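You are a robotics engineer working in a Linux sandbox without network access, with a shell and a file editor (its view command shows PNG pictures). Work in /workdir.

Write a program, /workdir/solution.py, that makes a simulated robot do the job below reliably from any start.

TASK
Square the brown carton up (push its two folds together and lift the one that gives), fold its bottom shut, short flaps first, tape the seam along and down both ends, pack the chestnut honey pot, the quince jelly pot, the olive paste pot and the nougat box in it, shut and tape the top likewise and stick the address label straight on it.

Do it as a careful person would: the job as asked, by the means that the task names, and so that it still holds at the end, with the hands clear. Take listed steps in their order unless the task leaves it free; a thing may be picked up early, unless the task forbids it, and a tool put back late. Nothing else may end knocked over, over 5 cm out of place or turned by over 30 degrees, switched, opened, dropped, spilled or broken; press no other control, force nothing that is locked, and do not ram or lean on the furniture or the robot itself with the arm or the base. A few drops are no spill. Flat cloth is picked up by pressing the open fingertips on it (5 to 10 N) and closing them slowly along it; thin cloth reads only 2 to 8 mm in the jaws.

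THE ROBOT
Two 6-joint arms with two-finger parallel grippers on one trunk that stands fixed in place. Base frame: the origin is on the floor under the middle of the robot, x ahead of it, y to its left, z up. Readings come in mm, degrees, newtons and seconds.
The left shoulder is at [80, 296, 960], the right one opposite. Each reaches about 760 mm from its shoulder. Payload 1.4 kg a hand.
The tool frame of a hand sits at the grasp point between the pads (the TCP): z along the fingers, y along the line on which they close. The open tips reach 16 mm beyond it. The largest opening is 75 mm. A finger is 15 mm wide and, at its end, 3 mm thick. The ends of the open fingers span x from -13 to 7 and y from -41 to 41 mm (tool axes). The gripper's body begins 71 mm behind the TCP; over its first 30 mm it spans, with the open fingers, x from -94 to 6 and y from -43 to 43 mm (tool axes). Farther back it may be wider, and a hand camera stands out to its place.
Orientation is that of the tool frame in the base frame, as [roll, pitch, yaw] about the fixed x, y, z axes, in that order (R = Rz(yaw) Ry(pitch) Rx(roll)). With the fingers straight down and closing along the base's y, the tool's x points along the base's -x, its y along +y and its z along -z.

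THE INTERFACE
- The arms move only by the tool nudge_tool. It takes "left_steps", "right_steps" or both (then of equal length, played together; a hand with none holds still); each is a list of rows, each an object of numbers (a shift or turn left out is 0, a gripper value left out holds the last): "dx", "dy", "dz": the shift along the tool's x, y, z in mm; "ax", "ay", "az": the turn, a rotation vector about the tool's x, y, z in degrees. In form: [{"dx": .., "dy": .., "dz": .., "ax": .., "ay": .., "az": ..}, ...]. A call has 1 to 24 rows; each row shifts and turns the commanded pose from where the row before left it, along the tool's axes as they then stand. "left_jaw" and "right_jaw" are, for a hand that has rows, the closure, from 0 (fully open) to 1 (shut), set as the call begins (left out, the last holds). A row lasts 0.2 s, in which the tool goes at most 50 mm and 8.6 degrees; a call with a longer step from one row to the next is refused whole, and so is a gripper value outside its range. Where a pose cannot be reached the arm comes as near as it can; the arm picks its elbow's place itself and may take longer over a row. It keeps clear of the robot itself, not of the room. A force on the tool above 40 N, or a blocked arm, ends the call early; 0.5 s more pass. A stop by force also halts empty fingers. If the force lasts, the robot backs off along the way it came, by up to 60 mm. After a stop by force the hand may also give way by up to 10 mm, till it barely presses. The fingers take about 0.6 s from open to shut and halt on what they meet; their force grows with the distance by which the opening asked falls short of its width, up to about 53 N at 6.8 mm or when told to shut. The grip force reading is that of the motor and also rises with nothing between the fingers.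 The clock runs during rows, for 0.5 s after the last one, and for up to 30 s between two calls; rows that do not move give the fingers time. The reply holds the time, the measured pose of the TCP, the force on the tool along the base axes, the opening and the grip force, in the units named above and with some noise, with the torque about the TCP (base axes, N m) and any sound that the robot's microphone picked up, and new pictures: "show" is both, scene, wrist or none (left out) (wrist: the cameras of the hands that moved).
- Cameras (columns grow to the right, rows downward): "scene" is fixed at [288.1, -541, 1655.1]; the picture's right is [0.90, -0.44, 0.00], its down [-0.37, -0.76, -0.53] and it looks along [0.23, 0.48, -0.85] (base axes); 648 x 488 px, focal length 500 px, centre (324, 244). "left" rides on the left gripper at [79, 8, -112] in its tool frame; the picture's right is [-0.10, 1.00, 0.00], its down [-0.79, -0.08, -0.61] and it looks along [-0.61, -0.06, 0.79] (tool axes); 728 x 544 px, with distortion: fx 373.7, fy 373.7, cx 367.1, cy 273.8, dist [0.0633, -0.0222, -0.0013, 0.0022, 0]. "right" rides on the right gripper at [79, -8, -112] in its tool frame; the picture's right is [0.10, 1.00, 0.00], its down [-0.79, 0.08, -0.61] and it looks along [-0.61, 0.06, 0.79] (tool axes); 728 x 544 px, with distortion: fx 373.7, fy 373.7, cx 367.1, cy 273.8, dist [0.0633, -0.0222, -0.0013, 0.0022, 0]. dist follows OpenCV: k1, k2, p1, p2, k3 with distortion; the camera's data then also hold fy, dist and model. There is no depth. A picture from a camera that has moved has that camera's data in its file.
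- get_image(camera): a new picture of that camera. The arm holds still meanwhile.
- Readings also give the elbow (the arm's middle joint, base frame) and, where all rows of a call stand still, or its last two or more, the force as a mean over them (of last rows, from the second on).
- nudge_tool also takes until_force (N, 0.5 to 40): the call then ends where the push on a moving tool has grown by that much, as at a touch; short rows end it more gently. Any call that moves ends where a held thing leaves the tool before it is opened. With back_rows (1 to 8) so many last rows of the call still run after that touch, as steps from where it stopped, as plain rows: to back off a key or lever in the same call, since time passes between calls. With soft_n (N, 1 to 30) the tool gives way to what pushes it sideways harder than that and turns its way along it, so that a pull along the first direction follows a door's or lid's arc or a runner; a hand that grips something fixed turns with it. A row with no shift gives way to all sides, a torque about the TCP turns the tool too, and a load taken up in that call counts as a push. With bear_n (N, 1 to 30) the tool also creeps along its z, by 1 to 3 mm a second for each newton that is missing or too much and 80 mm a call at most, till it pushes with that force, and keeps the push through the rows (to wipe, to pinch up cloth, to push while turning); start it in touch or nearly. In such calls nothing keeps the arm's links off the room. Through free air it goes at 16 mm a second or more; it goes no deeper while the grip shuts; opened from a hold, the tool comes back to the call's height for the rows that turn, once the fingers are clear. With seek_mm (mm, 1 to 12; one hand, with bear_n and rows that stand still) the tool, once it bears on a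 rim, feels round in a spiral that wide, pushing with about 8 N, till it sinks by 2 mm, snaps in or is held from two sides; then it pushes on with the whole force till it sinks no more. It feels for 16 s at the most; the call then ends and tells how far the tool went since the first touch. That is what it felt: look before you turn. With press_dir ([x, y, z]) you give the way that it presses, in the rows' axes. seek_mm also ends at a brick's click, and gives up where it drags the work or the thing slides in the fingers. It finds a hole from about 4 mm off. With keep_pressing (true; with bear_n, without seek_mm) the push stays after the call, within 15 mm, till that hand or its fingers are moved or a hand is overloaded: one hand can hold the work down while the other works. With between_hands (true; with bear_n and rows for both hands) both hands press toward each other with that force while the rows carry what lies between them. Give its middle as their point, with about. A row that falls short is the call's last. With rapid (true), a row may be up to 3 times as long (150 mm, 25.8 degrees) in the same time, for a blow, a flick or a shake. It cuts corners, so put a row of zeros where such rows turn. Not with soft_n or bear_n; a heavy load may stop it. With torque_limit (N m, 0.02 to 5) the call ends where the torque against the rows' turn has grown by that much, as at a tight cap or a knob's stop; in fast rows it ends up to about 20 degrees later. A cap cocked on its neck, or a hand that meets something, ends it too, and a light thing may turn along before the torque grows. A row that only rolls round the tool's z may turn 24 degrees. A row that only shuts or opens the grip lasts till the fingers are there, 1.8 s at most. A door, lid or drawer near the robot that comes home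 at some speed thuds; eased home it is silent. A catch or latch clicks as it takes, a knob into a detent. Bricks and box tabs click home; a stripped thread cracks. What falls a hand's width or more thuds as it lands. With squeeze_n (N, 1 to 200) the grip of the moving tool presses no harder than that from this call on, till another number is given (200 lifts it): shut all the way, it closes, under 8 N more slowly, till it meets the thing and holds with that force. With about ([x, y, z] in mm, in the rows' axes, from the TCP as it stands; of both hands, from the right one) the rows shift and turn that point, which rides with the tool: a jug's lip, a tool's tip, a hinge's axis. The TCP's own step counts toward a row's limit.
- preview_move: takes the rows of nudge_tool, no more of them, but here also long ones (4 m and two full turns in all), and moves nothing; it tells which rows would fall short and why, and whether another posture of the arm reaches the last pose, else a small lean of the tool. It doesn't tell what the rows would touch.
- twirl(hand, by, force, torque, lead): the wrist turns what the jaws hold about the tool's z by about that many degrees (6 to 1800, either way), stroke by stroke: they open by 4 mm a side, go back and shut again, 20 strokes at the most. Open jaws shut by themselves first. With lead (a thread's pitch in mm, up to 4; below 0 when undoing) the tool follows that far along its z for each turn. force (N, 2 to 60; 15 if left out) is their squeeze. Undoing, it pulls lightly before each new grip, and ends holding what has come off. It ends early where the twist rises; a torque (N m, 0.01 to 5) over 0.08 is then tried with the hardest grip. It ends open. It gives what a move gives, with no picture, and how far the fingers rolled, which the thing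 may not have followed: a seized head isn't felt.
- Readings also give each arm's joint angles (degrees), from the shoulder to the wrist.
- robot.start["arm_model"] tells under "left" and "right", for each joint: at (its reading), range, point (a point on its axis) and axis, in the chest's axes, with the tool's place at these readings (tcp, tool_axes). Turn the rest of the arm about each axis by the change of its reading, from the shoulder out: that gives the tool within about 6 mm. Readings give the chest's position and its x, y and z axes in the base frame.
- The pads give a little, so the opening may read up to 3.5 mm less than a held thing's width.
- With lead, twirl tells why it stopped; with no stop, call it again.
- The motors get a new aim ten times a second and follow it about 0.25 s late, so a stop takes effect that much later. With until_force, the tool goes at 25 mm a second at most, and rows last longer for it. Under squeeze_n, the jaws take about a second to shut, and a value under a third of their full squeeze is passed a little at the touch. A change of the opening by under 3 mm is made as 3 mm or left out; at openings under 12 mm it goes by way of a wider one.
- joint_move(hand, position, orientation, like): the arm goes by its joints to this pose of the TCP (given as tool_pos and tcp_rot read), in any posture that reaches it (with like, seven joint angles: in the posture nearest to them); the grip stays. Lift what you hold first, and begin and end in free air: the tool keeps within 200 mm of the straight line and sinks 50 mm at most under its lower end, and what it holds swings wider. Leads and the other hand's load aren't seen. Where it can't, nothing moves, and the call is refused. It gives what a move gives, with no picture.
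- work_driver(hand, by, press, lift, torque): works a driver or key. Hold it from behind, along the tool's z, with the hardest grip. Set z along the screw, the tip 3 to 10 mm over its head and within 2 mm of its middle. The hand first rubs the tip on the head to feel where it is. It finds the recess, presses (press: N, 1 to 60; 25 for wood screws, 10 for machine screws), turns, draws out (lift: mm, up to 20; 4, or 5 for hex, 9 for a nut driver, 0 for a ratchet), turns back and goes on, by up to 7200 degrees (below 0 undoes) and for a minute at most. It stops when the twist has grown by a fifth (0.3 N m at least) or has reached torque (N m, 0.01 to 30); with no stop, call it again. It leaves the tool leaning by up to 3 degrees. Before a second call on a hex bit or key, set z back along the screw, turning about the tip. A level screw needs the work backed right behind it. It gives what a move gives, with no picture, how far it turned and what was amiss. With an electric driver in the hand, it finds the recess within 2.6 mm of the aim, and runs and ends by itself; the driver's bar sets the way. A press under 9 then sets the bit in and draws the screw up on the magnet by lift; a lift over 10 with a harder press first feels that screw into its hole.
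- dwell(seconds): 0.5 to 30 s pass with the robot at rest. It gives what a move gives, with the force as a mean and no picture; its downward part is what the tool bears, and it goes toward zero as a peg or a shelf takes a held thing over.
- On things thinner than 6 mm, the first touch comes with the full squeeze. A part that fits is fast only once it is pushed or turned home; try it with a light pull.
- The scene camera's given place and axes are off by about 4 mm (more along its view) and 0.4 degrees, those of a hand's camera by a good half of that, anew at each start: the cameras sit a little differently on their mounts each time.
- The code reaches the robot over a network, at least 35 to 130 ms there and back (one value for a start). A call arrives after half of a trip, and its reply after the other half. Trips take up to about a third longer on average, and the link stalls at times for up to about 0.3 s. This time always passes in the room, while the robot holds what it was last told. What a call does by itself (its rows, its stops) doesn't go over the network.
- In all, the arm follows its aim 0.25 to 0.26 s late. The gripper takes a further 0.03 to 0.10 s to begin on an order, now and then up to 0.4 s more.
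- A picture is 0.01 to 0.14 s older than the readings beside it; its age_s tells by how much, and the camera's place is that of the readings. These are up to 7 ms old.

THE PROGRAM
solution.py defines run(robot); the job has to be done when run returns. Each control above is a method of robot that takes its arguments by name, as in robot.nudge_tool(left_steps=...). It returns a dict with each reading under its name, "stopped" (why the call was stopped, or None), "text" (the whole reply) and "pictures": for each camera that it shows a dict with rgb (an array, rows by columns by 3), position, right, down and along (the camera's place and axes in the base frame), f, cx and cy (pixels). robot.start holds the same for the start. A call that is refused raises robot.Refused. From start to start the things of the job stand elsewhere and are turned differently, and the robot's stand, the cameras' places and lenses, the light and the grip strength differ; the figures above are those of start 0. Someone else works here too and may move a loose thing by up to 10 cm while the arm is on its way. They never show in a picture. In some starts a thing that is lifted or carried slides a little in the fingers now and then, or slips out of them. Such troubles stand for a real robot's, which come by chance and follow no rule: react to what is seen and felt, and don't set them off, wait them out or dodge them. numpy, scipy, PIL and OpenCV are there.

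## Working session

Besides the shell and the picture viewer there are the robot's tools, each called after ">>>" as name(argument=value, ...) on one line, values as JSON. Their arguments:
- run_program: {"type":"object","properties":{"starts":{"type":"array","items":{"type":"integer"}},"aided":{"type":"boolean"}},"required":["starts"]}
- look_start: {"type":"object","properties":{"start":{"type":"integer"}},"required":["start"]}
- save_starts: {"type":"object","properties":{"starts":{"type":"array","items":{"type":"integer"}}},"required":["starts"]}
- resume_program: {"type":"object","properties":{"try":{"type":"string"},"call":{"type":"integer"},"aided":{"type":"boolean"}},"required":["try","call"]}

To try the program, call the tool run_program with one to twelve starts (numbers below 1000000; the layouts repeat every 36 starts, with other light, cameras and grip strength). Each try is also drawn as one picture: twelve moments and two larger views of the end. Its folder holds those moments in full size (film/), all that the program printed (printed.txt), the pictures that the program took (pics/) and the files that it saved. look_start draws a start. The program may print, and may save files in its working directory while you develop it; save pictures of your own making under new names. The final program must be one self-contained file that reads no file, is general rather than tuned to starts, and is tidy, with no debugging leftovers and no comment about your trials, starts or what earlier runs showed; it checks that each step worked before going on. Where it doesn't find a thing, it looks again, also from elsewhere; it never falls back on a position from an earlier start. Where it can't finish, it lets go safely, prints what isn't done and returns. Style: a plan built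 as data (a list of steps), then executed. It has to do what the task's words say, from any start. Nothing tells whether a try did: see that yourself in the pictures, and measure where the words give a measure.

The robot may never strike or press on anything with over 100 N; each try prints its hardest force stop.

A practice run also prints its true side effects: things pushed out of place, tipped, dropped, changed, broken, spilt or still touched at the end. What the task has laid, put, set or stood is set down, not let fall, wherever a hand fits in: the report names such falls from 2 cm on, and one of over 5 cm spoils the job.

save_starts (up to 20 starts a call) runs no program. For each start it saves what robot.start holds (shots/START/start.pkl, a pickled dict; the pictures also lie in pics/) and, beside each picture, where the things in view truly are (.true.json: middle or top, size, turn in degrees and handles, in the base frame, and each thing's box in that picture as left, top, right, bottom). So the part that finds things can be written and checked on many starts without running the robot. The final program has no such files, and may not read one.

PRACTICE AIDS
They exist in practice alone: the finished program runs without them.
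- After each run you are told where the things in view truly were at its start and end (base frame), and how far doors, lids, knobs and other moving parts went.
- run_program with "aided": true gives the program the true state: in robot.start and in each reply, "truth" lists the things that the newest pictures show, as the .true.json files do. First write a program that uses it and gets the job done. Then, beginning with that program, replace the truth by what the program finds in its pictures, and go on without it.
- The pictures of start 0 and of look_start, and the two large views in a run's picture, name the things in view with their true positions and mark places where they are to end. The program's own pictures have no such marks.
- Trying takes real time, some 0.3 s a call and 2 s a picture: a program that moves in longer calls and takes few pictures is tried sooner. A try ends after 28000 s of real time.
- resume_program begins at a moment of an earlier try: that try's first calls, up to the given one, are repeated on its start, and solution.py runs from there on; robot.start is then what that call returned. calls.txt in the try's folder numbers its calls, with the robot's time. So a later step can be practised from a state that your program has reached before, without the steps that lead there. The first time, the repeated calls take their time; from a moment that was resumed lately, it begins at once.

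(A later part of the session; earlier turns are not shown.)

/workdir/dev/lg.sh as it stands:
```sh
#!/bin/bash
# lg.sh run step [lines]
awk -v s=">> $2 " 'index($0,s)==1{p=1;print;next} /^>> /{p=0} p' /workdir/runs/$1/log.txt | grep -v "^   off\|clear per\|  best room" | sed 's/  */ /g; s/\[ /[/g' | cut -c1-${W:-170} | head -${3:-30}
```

>>> run_program(starts=[96,91,78,107,102,73,75,85], aided=true)

```text
start 96: the program ran to its end; ended at 1363 s after 693 calls; force stops 0; side effects: none; picture: runs/090_start96/film.png
truly, at the start (base frame, mm): brown carton middle [301.0, -122.0, 722.0], turned -98.0 degrees; chestnut honey pot middle [230.0, 46.0, 753.0], turned -109.0 degrees; brown carton inside top [257.0, -116.0, 803.0], turned -98.0 degrees; quince jelly pot middle [258.0, 206.0, 753.0], turned 69.0 degrees; olive paste pot middle [371.0, 58.0, 753.0], turned 168.0 degrees; nougat box middle [344.0, 169.0, 755.0], turned -174.0 degrees; address label middle [483.0, 36.0, 795.0], turned -103.0 degrees; brown carton left wall middle [305.0, -92.0, 728.0], turned to 2.0 degrees (shut 90.0, open 0.0); brown carton left top flap middle [392.0, -105.0, 728.0], turned to 0.0 degrees (shut 90.0, open 0.0); brown carton left bottom flap middle [219.0, -80.0, 728.0], turned to 0.0 degrees (shut 90.0, open 0.0); brown carton front top flap middle [392.0, -135.0, 722.0], turned to 0.0 degrees (shut 90.0, open 0.0); brown carton front bottom flap middle [211.0, -110.0, 722.0], turned to 0.0 degrees (shut 90.0, open 0.0); brown carton back wall middle [279.0, -281.0, 731.0], turned to 178.0 degrees (shut 90.0, open 0.0); brown carton back top flap middle [369.0, -293.0, 731.0], turned to 0.0 degrees (shut 90.0, open 0.0); brown carton back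 bottom flap middle [189.0, -268.0, 731.0], turned to 0.0 degrees (shut 90.0, open 0.0); brown carton right wall middle [275.0, -311.0, 725.0], turned to 2.0 degrees (shut 90.0, open 0.0)
truly, at the end (base frame, mm): brown carton middle [396.0, -158.0, 722.0], turned 122.0 degrees; chestnut honey pot middle [230.0, 46.0, 753.0], turned -109.0 degrees; quince jelly pot middle [258.0, 206.0, 753.0], turned 69.0 degrees; olive paste pot middle [441.0, 312.0, 753.0], turned -14.0 degrees; nougat box middle [344.0, 169.0, 755.0], turned -174.0 degrees; address label middle [483.0, 36.0, 795.0], turned -103.0 degrees; brown carton back top flap middle [318.0, -207.0, 885.0], turned to 0.9 degrees (shut 90.0, open 0.0); brown carton left top flap middle [382.0, -300.0, 804.0], turned to -1.0 degrees (shut 90.0, open 0.0); brown carton back wall middle [396.0, -158.0, 885.0], turned to 90.1 degrees (shut 90.0, open 0.0); brown carton left wall middle [455.0, -253.0, 804.0], turned to 89.9 degrees (shut 90.0, open 0.0); brown carton right top flap middle [263.0, -110.0, 803.0], turned to 1.0 degrees (shut 90.0, open 0.0); brown carton front top flap middle [318.0, -207.0, 722.0], turned to 0.8 degrees (shut 90.0, open 0.0); brown carton left bottom flap middle [473.0, -194.0, 804.0], turned to 89.9 degrees (shut 90.0, open 0.0); red tape gun middle [413.0, -578.0, 749.0], turned 21.0 degrees; brown carton right wall middle [337.0, -63.0, 804.0], turned to 89.9 degrees (shut 90.0, open 0.0); small sauce bottle middle [340.0, 729.0, 800.0], turned -90.0 degrees
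truly, parts that move: brown carton left wall turns from 90 (shut) to 0 (open) degrees: 2 at the start, 2 to 130.5 on the way, 89.9 at the end; brown carton left top flap turns from 90 (shut) to 0 (open) degrees: 0 at the start, -4.2 to 0 on the way, -1 at the end; brown carton left bottom flap turns from 90 (shut) to 0 (open) degrees: 0 at the start, -0.5 to 98.4 on the way, 89.9 at the end; brown carton front top flap turns from 90 (shut) to 0 (open) degrees: 0 at the start, -0.4 to 4.8 on the way, 0.8 at the end; brown carton front bottom flap turns from 90 (shut) to 0 (open) degrees: 0 at the start, -1.6 to 90.3 on the way, 90.2 at the end; brown carton back wall turns from 90 (shut) to 0 (open) degrees: 178 at the start, 49.5 to 178 on the way, 90.1 at the end; brown carton back top flap turns from 90 (shut) to 0 (open) degrees: 0 at the start, -4.7 to 1.7 on the way, 0.9 at the end; brown carton back bottom flap turns from 90 (shut) to 0 (open) degrees: 0 at the start, -52.8 to 90.3 on the way, 90.2 at the end
11 open its top out: Trouble('the left hand has no room at [352. -67. 930.]') @attempt 2398s cpu148

start 91: the program ran to its end; ended at 746 s after 367 calls; force stops 0; side effects: none; picture: runs/090_start91/film.png
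truly, at the start (base frame, mm): brown carton middle [398.0, -171.0, 722.0], turned -100.0 degrees; chestnut honey pot middle [221.0, 195.0, 753.0], turned 87.0 degrees; brown carton inside top [354.0, -164.0, 803.0], turned -100.0 degrees; quince jelly pot middle [351.0, 69.0, 753.0], turned 10.0 degrees; olive paste pot middle [232.0, -6.0, 753.0], turned 137.0 degrees; nougat box middle [356.0, 156.0, 755.0], turned -70.0 degrees; address label middle [489.0, 40.0, 795.0], turned -69.0 degrees; brown carton left bottom flap middle [317.0, -127.0, 728.0], turned to 0.0 degrees (shut 90.0, open 0.0); brown carton front bottom flap middle [308.0, -156.0, 722.0], turned to 0.0 degrees (shut 90.0, open 0.0); brown carton left wall middle [403.0, -142.0, 728.0], turned to 2.0 degrees (shut 90.0, open 0.0); brown carton back bottom flap middle [281.0, -314.0, 731.0], turned to 0.0 degrees (shut 90.0, open 0.0); brown carton back wall middle [371.0, -329.0, 731.0], turned to 178.0 degrees (shut 90.0, open 0.0); brown carton left top flap middle [489.0, -156.0, 728.0], turned to 0.0 degrees (shut 90.0, open 0.0); brown carton front top flap middle [488.0, -187.0, 722.0], turned to 0.0 degrees (shut 90.0, open 0.0); brown carton right bottom flap middle [280.0, -344.0, 725.0], turned to -0.0 degrees (shut 90.0, open 0.0); brown carton right wall middle [366.0, -359.0, 725.0], turned to 2.0 degrees (shut 90.0, open 0.0)
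truly, at the end (base frame, mm): brown carton middle [390.0, -117.0, 851.0], turned 77.0 degrees; chestnut honey pot middle [221.0, 195.0, 753.0], turned 87.0 degrees; quince jelly pot middle [436.0, 272.0, 753.0], turned 27.0 degrees; olive paste pot middle [350.0, 326.0, 753.0], turned 132.0 degrees; nougat box middle [356.0, 156.0, 755.0], turned -70.0 degrees; address label middle [491.0, 42.0, 795.0], turned -69.0 degrees; brown carton left bottom flap middle [296.0, -181.0, 939.0], turned to 0.1 degrees (shut 90.0, open 0.0); brown carton left wall middle [296.0, -181.0, 851.0], turned to 69.6 degrees (shut 90.0, open 0.0); brown carton front bottom flap middle [390.0, -117.0, 943.0], turned to 0.1 degrees (shut 90.0, open 0.0); red tape gun middle [379.0, -525.0, 749.0], turned 17.0 degrees; brown carton left top flap middle [296.0, -182.0, 764.0], turned to -0.5 degrees (shut 90.0, open 0.0); brown carton right bottom flap middle [347.0, 37.0, 939.0], turned to -1.3 degrees (shut 90.0, open 0.0); brown carton back bottom flap middle [243.0, -26.0, 942.0], turned to -14.5 degrees (shut 90.0, open 0.0); brown carton right wall middle [347.0, 36.0, 851.0], turned to 69.6 degrees (shut 90.0, open 0.0); brown carton front top flap middle [389.0, -117.0, 760.0], turned to 0.9 degrees (shut 90.0, open 0.0); brown carton back wall middle [253.0, -29.0, 851.0], turned to 110.4 degrees (shut 90.0, open 0.0)
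truly, parts that move: brown carton left bottom flap turns from 90 (shut) to 0 (open) degrees: 0 at the start, -1.4 to 3 on the way, 0.1 at the end; brown carton front bottom flap turns from 90 (shut) to 0 (open) degrees: 0 at the start, -0.2 to 2.9 on the way, 0.1 at the end; brown carton left wall turns from 90 (shut) to 0 (open) degrees: 2 at the start, 2 to 133.2 on the way, 69.6 at the end; brown carton back bottom flap turns from 90 (shut) to 0 (open) degrees: 0 at the start, -60.5 to 0 on the way, -14.5 at the end; brown carton back wall turns from 90 (shut) to 0 (open) degrees: 178 at the start, 46.8 to 178 on the way, 110.4 at the end; brown carton left top flap turns from 90 (shut) to 0 (open) degrees: 0 at the start, -0.5 to 0 on the way, -0.5 at the end; brown carton front top flap turns from 90 (shut) to 0 (open) degrees: 0 at the start, 0 to 0.9 on the way, 0.9 at the end; brown carton right bottom flap turns from 90 (shut) to 0 (open) degrees: -0 at the start, -13 to 2.4 on the way, -1.3 at the end
5 push it on till it stays square: Trouble('the carton is not to be seen as it should be') @attempt 1189s cpu136

start 78: the program ran to its end; ended at 1807 s after 983 calls; force stops 0; side effects: none; picture: runs/090_start78/film.png
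truly, at the start (base frame, mm): brown carton middle [414.0, -73.0, 722.0], turned -83.0 degrees; chestnut honey pot middle [348.0, 302.0, 753.0], turned -97.0 degrees; brown carton inside top [370.0, -78.0, 803.0], turned -83.0 degrees; quince jelly pot middle [247.0, 133.0, 753.0], turned 16.0 degrees; olive paste pot middle [396.0, 142.0, 753.0], turned 68.0 degrees; nougat box middle [561.0, 283.0, 755.0], turned -69.0 degrees; address label middle [515.0, 150.0, 795.0], turned -111.0 degrees; brown carton left bottom flap middle [324.0, -53.0, 728.0], turned to 0.0 degrees (shut 90.0, open 0.0); brown carton front bottom flap middle [323.0, -83.0, 722.0], turned to 0.0 degrees (shut 90.0, open 0.0); brown carton left wall middle [411.0, -43.0, 728.0], turned to 2.0 degrees (shut 90.0, open 0.0); brown carton back bottom flap middle [342.0, -242.0, 731.0], turned to 0.0 degrees (shut 90.0, open 0.0); brown carton left top flap middle [497.0, -32.0, 728.0], turned to 0.0 degrees (shut 90.0, open 0.0); brown carton front top flap middle [505.0, -62.0, 722.0], turned to 0.0 degrees (shut 90.0, open 0.0); brown carton back wall middle [433.0, -231.0, 731.0], turned to 178.0 degrees (shut 90.0, open 0.0); brown carton right bottom flap middle [349.0, -271.0, 725.0], turned to -0.0 degrees (shut 90.0, open 0.0); label feeder middle [540.0, 141.0, 757.0], turned -111.0 degrees
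truly, at the end (base frame, mm): brown carton middle [332.0, -156.0, 772.0], turned 122.0 degrees; address label middle [426.0, -94.0, 825.0], turned -149.0 degrees; red tape gun middle [403.0, -453.0, 749.0], turned 0.0 degrees; brown carton front top flap middle [366.0, -135.0, 823.0], turned to 90.2 degrees (shut 90.0, open 0.0); brown carton left top flap middle [439.0, -174.0, 819.0], turned to 90.0 degrees (shut 90.0, open 0.0); brown carton left wall middle [460.0, -209.0, 772.0], turned to 89.9 degrees (shut 90.0, open 0.0); brown carton back top flap middle [437.0, -92.0, 823.0], turned to 90.3 degrees (shut 90.0, open 0.0); brown carton front bottom flap middle [366.0, -135.0, 722.0], turned to 90.0 degrees (shut 90.0, open 0.0); brown carton right top flap middle [364.0, -53.0, 819.0], turned to 90.0 degrees (shut 90.0, open 0.0)
truly, parts that move: brown carton left bottom flap turns from 90 (shut) to 0 (open) degrees: 0 at the start, -0.4 to 100.5 on the way, 89.7 at the end; brown carton front bottom flap turns from 90 (shut) to 0 (open) degrees: 0 at the start, -1.5 to 90.3 on the way, 90 at the end; brown carton left wall turns from 90 (shut) to 0 (open) degrees: 2 at the start, 2 to 132.4 on the way, 89.9 at the end; brown carton back bottom flap turns from 90 (shut) to 0 (open) degrees: 0 at the start, -57.6 to 90.3 on the way, 90 at the end; brown carton left top flap turns from 90 (shut) to 0 (open) degrees: 0 at the start, -37.3 to 99.1 on the way, 90 at the end; brown carton front top flap turns from 90 (shut) to 0 (open) degrees: 0 at the start, 0 to 90.3 on the way, 90.2 at the end; brown carton back wall turns from 90 (shut) to 0 (open) degrees: 178 at the start, 47.6 to 178 on the way, 90.1 at the end; brown carton right bottom flap turns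 from 90 (shut) to 0 (open) degrees: -0 at the start, -6 to 100.7 on the way, 89.7 at the end
done 3400s cpu134

start 107: the program ran to its end; ended at 2102 s after 1105 calls; force stops 0; side effects: none; picture: runs/090_start107/film.png
truly, at the start (base frame, mm): brown carton middle [469.0, -167.0, 722.0], turned -89.0 degrees; chestnut honey pot middle [572.0, 220.0, 753.0], turned 98.0 degrees; brown carton inside top [424.0, -168.0, 803.0], turned -89.0 degrees; quince jelly pot middle [439.0, 244.0, 753.0], turned -6.0 degrees; olive paste pot middle [424.0, 87.0, 753.0], turned -51.0 degrees; nougat box middle [511.0, 74.0, 755.0], turned -105.0 degrees; address label middle [691.0, 69.0, 795.0], turned -83.0 degrees; brown carton left bottom flap middle [380.0, -139.0, 728.0], turned to 0.0 degrees (shut 90.0, open 0.0); brown carton front bottom flap middle [377.0, -170.0, 722.0], turned to 0.0 degrees (shut 90.0, open 0.0); brown carton left wall middle [468.0, -137.0, 728.0], turned to 2.0 degrees (shut 90.0, open 0.0); brown carton back bottom flap middle [381.0, -329.0, 731.0], turned to 0.0 degrees (shut 90.0, open 0.0); brown carton left top flap middle [555.0, -135.0, 728.0], turned to 0.0 degrees (shut 90.0, open 0.0); brown carton front top flap middle [560.0, -165.0, 722.0], turned to 0.0 degrees (shut 90.0, open 0.0); brown carton right bottom flap middle [386.0, -359.0, 725.0], turned to -0.0 degrees (shut 90.0, open 0.0); brown carton back wall middle [473.0, -327.0, 731.0], turned to 178.0 degrees (shut 90.0, open 0.0); brown carton right wall middle [473.0, -357.0, 725.0], turned to 2.0 degrees (shut 90.0, open 0.0)
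truly, at the end (base frame, mm): brown carton middle [367.0, -183.0, 772.0], turned 123.0 degrees; address label middle [415.0, -165.0, 863.0], turned -148.0 degrees; brown carton front top flap middle [394.0, -166.0, 848.0], turned to 52.8 degrees (shut 90.0, open 0.0); brown carton left top flap middle [472.0, -197.0, 820.0], turned to 88.7 degrees (shut 90.0, open 0.0); brown carton left wall middle [495.0, -231.0, 772.0], turned to 88.1 degrees (shut 90.0, open 0.0); brown carton back top flap middle [475.0, -108.0, 848.0], turned to 52.8 degrees (shut 90.0, open 0.0); brown carton right top flap middle [397.0, -76.0, 820.0], turned to 88.7 degrees (shut 90.0, open 0.0); brown carton front bottom flap middle [401.0, -161.0, 722.0], turned to 90.0 degrees (shut 90.0, open 0.0); red tape gun middle [576.0, -518.0, 749.0], turned 22.0 degrees
truly, parts that move: brown carton left bottom flap turns from 90 (shut) to 0 (open) degrees: 0 at the start, -1 to 96.5 on the way, 89.7 at the end; brown carton front bottom flap turns from 90 (shut) to 0 (open) degrees: 0 at the start, -5.2 to 90.3 on the way, 90 at the end; brown carton left wall turns from 90 (shut) to 0 (open) degrees: 2 at the start, 2 to 133 on the way, 88.1 at the end; brown carton back bottom flap turns from 90 (shut) to 0 (open) degrees: 0 at the start, -61 to 90.3 on the way, 90 at the end; brown carton left top flap turns from 90 (shut) to 0 (open) degrees: 0 at the start, -28 to 98.2 on the way, 88.7 at the end; brown carton front top flap turns from 90 (shut) to 0 (open) degrees: 0 at the start, -0.6 to 90.3 on the way, 52.8 at the end; brown carton right bottom flap turns from 90 (shut) to 0 (open) degrees: -0 at the start, -11.4 to 96.9 on the way, 89.7 at the end; brown carton back wall turns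 from 90 (shut) to 0 (open) degrees: 178 at the start, 47 to 178 on the way, 91.9 at the end
done 4174s cpu139

start 102: the program ran to its end; ended at 1623 s after 877 calls; force stops 0; side effects: none; picture: runs/090_start102/film.png
truly, at the start (base frame, mm): brown carton middle [485.0, -49.0, 722.0], turned -76.0 degrees; chestnut honey pot middle [413.0, 235.0, 753.0], turned -85.0 degrees; brown carton inside top [442.0, -59.0, 803.0], turned -76.0 degrees; quince jelly pot middle [517.0, 216.0, 753.0], turned -144.0 degrees; olive paste pot middle [507.0, 300.0, 753.0], turned 178.0 degrees; nougat box middle [525.0, 130.0, 755.0], turned -158.0 degrees; address label middle [719.0, 159.0, 795.0], turned -113.0 degrees; brown carton left bottom flap middle [393.0, -40.0, 728.0], turned to 0.0 degrees (shut 90.0, open 0.0); brown carton front bottom flap middle [396.0, -71.0, 722.0], turned to 0.0 degrees (shut 90.0, open 0.0); brown carton left wall middle [478.0, -19.0, 728.0], turned to 2.0 degrees (shut 90.0, open 0.0); brown carton back bottom flap middle [434.0, -226.0, 731.0], turned to 0.0 degrees (shut 90.0, open 0.0); brown carton back wall middle [523.0, -204.0, 731.0], turned to 178.0 degrees (shut 90.0, open 0.0); brown carton left top flap middle [563.0, 1.0, 728.0], turned to 0.0 degrees (shut 90.0, open 0.0); brown carton front top flap middle [574.0, -27.0, 722.0], turned to 0.0 degrees (shut 90.0, open 0.0); brown carton back top flap middle [612.0, -182.0, 731.0], turned to 0.0 degrees (shut 90.0, open 0.0); small sauce bottle middle [540.0, 879.0, 800.0], turned -90.0 degrees
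truly, at the end (base frame, mm): brown carton middle [388.0, -151.0, 772.0], turned 121.0 degrees; address label middle [478.0, -101.0, 825.0], turned -149.0 degrees; brown carton front top flap middle [423.0, -130.0, 823.0], turned to 90.2 degrees (shut 90.0, open 0.0); brown carton left top flap middle [493.0, -168.0, 819.0], turned to 90.0 degrees (shut 90.0, open 0.0); brown carton left wall middle [515.0, -203.0, 772.0], turned to 88.5 degrees (shut 90.0, open 0.0); brown carton front bottom flap middle [423.0, -130.0, 722.0], turned to 90.0 degrees (shut 90.0, open 0.0); brown carton back top flap middle [491.0, -84.0, 823.0], turned to 90.3 degrees (shut 90.0, open 0.0)
truly, parts that move: brown carton left bottom flap turns from 90 (shut) to 0 (open) degrees: 0 at the start, -0.6 to 99.4 on the way, 89.7 at the end; brown carton front bottom flap turns from 90 (shut) to 0 (open) degrees: 0 at the start, -6.6 to 90.3 on the way, 90 at the end; brown carton left wall turns from 90 (shut) to 0 (open) degrees: 2 at the start, 2 to 132.4 on the way, 88.5 at the end; brown carton back bottom flap turns from 90 (shut) to 0 (open) degrees: 0 at the start, -51.5 to 90.3 on the way, 90 at the end; brown carton back wall turns from 90 (shut) to 0 (open) degrees: 178 at the start, 47.6 to 178 on the way, 91.5 at the end; brown carton left top flap turns from 90 (shut) to 0 (open) degrees: 0 at the start, -28.3 to 96.7 on the way, 90 at the end; brown carton front top flap turns from 90 (shut) to 0 (open) degrees: 0 at the start, -0.2 to 90.3 on the way, 90.2 at the end; brown carton back top flap turns from 90 (shut) to 0 (open) degrees: 0 at the start, -2.4 to 90.3 on the way, 90.3 at the end
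done 3131s cpu112

start 73: the program ran to its end; ended at 1643 s after 909 calls; force stops 0; side effects: none; picture: runs/090_start73/film.png
truly, at the start (base frame, mm): brown carton middle [495.0, -92.0, 722.0], turned -100.0 degrees; chestnut honey pot middle [374.0, 275.0, 753.0], turned -92.0 degrees; brown carton inside top [452.0, -84.0, 803.0], turned -100.0 degrees; quince jelly pot middle [401.0, 184.0, 753.0], turned 172.0 degrees; olive paste pot middle [483.0, 114.0, 753.0], turned -63.0 degrees; nougat box middle [586.0, 194.0, 755.0], turned 18.0 degrees; address label middle [631.0, 66.0, 795.0], turned -86.0 degrees; brown carton left bottom flap middle [414.0, -48.0, 728.0], turned to 0.0 degrees (shut 90.0, open 0.0); brown carton front bottom flap middle [405.0, -77.0, 722.0], turned to 0.0 degrees (shut 90.0, open 0.0); brown carton back bottom flap middle [379.0, -234.0, 731.0], turned to 0.0 degrees (shut 90.0, open 0.0); brown carton left wall middle [500.0, -62.0, 728.0], turned to 2.0 degrees (shut 90.0, open 0.0); brown carton right bottom flap middle [378.0, -265.0, 725.0], turned to -0.0 degrees (shut 90.0, open 0.0); brown carton back wall middle [469.0, -249.0, 731.0], turned to 178.0 degrees (shut 90.0, open 0.0); brown carton left top flap middle [587.0, -77.0, 728.0], turned to 0.0 degrees (shut 90.0, open 0.0); brown carton front top flap middle [586.0, -107.0, 722.0], turned to 0.0 degrees (shut 90.0, open 0.0); label feeder middle [657.0, 68.0, 757.0], turned -86.0 degrees
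truly, at the end (base frame, mm): brown carton middle [350.0, -166.0, 772.0], turned 123.0 degrees; address label middle [387.0, -139.0, 825.0], turned -149.0 degrees; brown carton front top flap middle [385.0, -144.0, 823.0], turned to 90.3 degrees (shut 90.0, open 0.0); brown carton left top flap middle [458.0, -182.0, 819.0], turned to 90.0 degrees (shut 90.0, open 0.0); red tape gun middle [475.0, -472.0, 749.0], turned 0.0 degrees; brown carton left wall middle [480.0, -216.0, 772.0], turned to 89.9 degrees (shut 90.0, open 0.0); brown carton right top flap middle [381.0, -62.0, 819.0], turned to 90.0 degrees (shut 90.0, open 0.0); brown carton back top flap middle [454.0, -100.0, 823.0], turned to 90.2 degrees (shut 90.0, open 0.0)
truly, parts that move: brown carton left bottom flap turns from 90 (shut) to 0 (open) degrees: 0 at the start, -0.5 to 98.1 on the way, 89.7 at the end; brown carton front bottom flap turns from 90 (shut) to 0 (open) degrees: 0 at the start, -2.1 to 90.3 on the way, 90 at the end; brown carton back bottom flap turns from 90 (shut) to 0 (open) degrees: 0 at the start, -47.3 to 90.3 on the way, 90 at the end; brown carton left wall turns from 90 (shut) to 0 (open) degrees: 2 at the start, 2 to 131.5 on the way, 89.9 at the end; brown carton right bottom flap turns from 90 (shut) to 0 (open) degrees: -0 at the start, -2.3 to 98.5 on the way, 89.7 at the end; brown carton back wall turns from 90 (shut) to 0 (open) degrees: 178 at the start, 48.5 to 178 on the way, 90.1 at the end; brown carton left top flap turns from 90 (shut) to 0 (open) degrees: 0 at the start, -37.4 to 98.6 on the way, 90 at the end; brown carton front top flap turns from 90 (shut) to 0 (open) degrees: 0 at the start, -3.3 to 90.3 on the way, 90.3 at the end
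done 3163s cpu119

start 75: the program ran to its end; ended at 1571 s after 853 calls; force stops 0; side effects: none; picture: runs/090_start75/film.png
truly, at the start (base frame, mm): brown carton middle [395.0, -130.0, 722.0], turned -90.0 degrees; chestnut honey pot middle [265.0, 113.0, 753.0], turned 59.0 degrees; brown carton inside top [350.0, -130.0, 803.0], turned -90.0 degrees; quince jelly pot middle [318.0, 222.0, 753.0], turned 138.0 degrees; olive paste pot middle [236.0, 199.0, 753.0], turned -99.0 degrees; nougat box middle [408.0, 201.0, 755.0], turned 21.0 degrees; address label middle [510.0, 90.0, 795.0], turned -90.0 degrees; brown carton left bottom flap middle [308.0, -100.0, 728.0], turned to 0.0 degrees (shut 90.0, open 0.0); label feeder middle [536.0, 90.0, 757.0], turned -90.0 degrees; brown carton front bottom flap middle [304.0, -130.0, 722.0], turned to 0.0 degrees (shut 90.0, open 0.0); brown carton left wall middle [395.0, -100.0, 728.0], turned to 2.0 degrees (shut 90.0, open 0.0); brown carton back bottom flap middle [304.0, -290.0, 731.0], turned to 0.0 degrees (shut 90.0, open 0.0); brown carton back wall middle [395.0, -290.0, 731.0], turned to 178.0 degrees (shut 90.0, open 0.0); brown carton left top flap middle [482.0, -100.0, 728.0], turned to 0.0 degrees (shut 90.0, open 0.0); brown carton front top flap middle [486.0, -130.0, 722.0], turned to 0.0 degrees (shut 90.0, open 0.0); brown carton right bottom flap middle [307.0, -320.0, 725.0], turned to -0.0 degrees (shut 90.0, open 0.0)
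truly, at the end (base frame, mm): brown carton middle [340.0, -220.0, 772.0], turned 120.0 degrees; address label middle [386.0, -194.0, 825.0], turned -148.0 degrees; brown carton front top flap middle [375.0, -200.0, 823.0], turned to 90.2 degrees (shut 90.0, open 0.0); brown carton left top flap middle [445.0, -241.0, 819.0], turned to 89.9 degrees (shut 90.0, open 0.0); red tape gun middle [418.0, -517.0, 749.0], turned 10.0 degrees; brown carton left wall middle [466.0, -276.0, 772.0], turned to 88.9 degrees (shut 90.0, open 0.0); brown carton back top flap middle [445.0, -157.0, 823.0], turned to 90.1 degrees (shut 90.0, open 0.0); brown carton right top flap middle [376.0, -117.0, 819.0], turned to 89.9 degrees (shut 90.0, open 0.0); brown carton front bottom flap middle [375.0, -200.0, 722.0], turned to 90.0 degrees (shut 90.0, open 0.0); brown carton right wall middle [355.0, -81.0, 772.0], turned to 88.9 degrees (shut 90.0, open 0.0); brown carton back wall middle [481.0, -137.0, 772.0], turned to 91.1 degrees (shut 90.0, open 0.0)
truly, parts that move: brown carton left bottom flap turns from 90 (shut) to 0 (open) degrees: 0 at the start, -0.2 to 98.4 on the way, 89.7 at the end; brown carton front bottom flap turns from 90 (shut) to 0 (open) degrees: 0 at the start, -3.1 to 90.3 on the way, 90 at the end; brown carton left wall turns from 90 (shut) to 0 (open) degrees: 2 at the start, 2 to 132.4 on the way, 88.9 at the end; brown carton back bottom flap turns from 90 (shut) to 0 (open) degrees: 0 at the start, -59 to 90.3 on the way, 90 at the end; brown carton back wall turns from 90 (shut) to 0 (open) degrees: 178 at the start, 47.6 to 178 on the way, 91.1 at the end; brown carton left top flap turns from 90 (shut) to 0 (open) degrees: 0 at the start, -27.9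 to 96.3 on the way, 89.9 at the end; brown carton front top flap turns from 90 (shut) to 0 (open) degrees: 0 at the start, -0.4 to 90.3 on the way, 90.2 at the end; brown carton right bottom flap turns from 90 (shut) to 0 (open) degrees: -0 at the start, -12.2 to 99.5 on the way, 89.7 at the end
done 3069s cpu105

start 85: the program ran to its end; ended at 1947 s after 1088 calls; force stops 0; side effects: none; picture: runs/090_start85/film.png
truly, at the start (base frame, mm): brown carton middle [399.0, -224.0, 722.0], turned -101.0 degrees; chestnut honey pot middle [366.0, -6.0, 753.0], turned -16.0 degrees; brown carton inside top [356.0, -215.0, 803.0], turned -101.0 degrees; quince jelly pot middle [385.0, 82.0, 753.0], turned 166.0 degrees; olive paste pot middle [391.0, 177.0, 753.0], turned -12.0 degrees; nougat box middle [553.0, 198.0, 755.0], turned -94.0 degrees; address label middle [573.0, 63.0, 795.0], turned -117.0 degrees; brown carton left bottom flap middle [319.0, -178.0, 728.0], turned to 0.0 degrees (shut 90.0, open 0.0); brown carton front bottom flap middle [310.0, -206.0, 722.0], turned to 0.0 degrees (shut 90.0, open 0.0); brown carton left wall middle [405.0, -194.0, 728.0], turned to 2.0 degrees (shut 90.0, open 0.0); brown carton left top flap middle [491.0, -211.0, 728.0], turned to 0.0 degrees (shut 90.0, open 0.0); brown carton back bottom flap middle [279.0, -363.0, 731.0], turned to 0.0 degrees (shut 90.0, open 0.0); brown carton front top flap middle [489.0, -242.0, 722.0], turned to 0.0 degrees (shut 90.0, open 0.0); brown carton back wall middle [369.0, -381.0, 731.0], turned to 178.0 degrees (shut 90.0, open 0.0); brown carton right bottom flap middle [277.0, -393.0, 725.0], turned to -0.0 degrees (shut 90.0, open 0.0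); brown carton right wall middle [363.0, -411.0, 725.0], turned to 2.0 degrees (shut 90.0, open 0.0)
truly, at the end (base frame, mm): brown carton middle [357.0, -172.0, 772.0], turned 125.0 degrees; address label middle [573.0, 63.0, 795.0], turned -117.0 degrees; brown carton front top flap middle [391.0, -148.0, 823.0], turned to 90.2 degrees (shut 90.0, open 0.0); brown carton left top flap middle [465.0, -183.0, 819.0], turned to 90.0 degrees (shut 90.0, open 0.0); brown carton left wall middle [489.0, -216.0, 772.0], turned to 89.9 degrees (shut 90.0, open 0.0); brown carton back top flap middle [458.0, -101.0, 823.0], turned to 90.2 degrees (shut 90.0, open 0.0)
truly, parts that move: brown carton left bottom flap turns from 90 (shut) to 0 (open) degrees: 0 at the start, 0 to 97.4 on the way, 89.7 at the end; brown carton front bottom flap turns from 90 (shut) to 0 (open) degrees: 0 at the start, -3.5 to 90.3 on the way, 90 at the end; brown carton left wall turns from 90 (shut) to 0 (open) degrees: 2 at the start, 2 to 132.3 on the way, 89.9 at the end; brown carton left top flap turns from 90 (shut) to 0 (open) degrees: 0 at the start, -27.5 to 97.6 on the way, 90 at the end; brown carton back bottom flap turns from 90 (shut) to 0 (open) degrees: 0 at the start, -60.8 to 90.3 on the way, 90 at the end; brown carton front top flap turns from 90 (shut) to 0 (open) degrees: 0 at the start, -6 to 90.3 on the way, 90.2 at the end; brown carton back wall turns from 90 (shut) to 0 (open) degrees: 178 at the start, 47.7 to 178 on the way, 90.1 at the end; brown carton right bottom flap turns from 90 (shut) to 0 (open) degrees: -0 at the start, -12.8 to 97.7 on the way, 89.7 at the end
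22 lay the gun back: Trouble('the gun is not back in its place') @attempt 3494s cpu131
```

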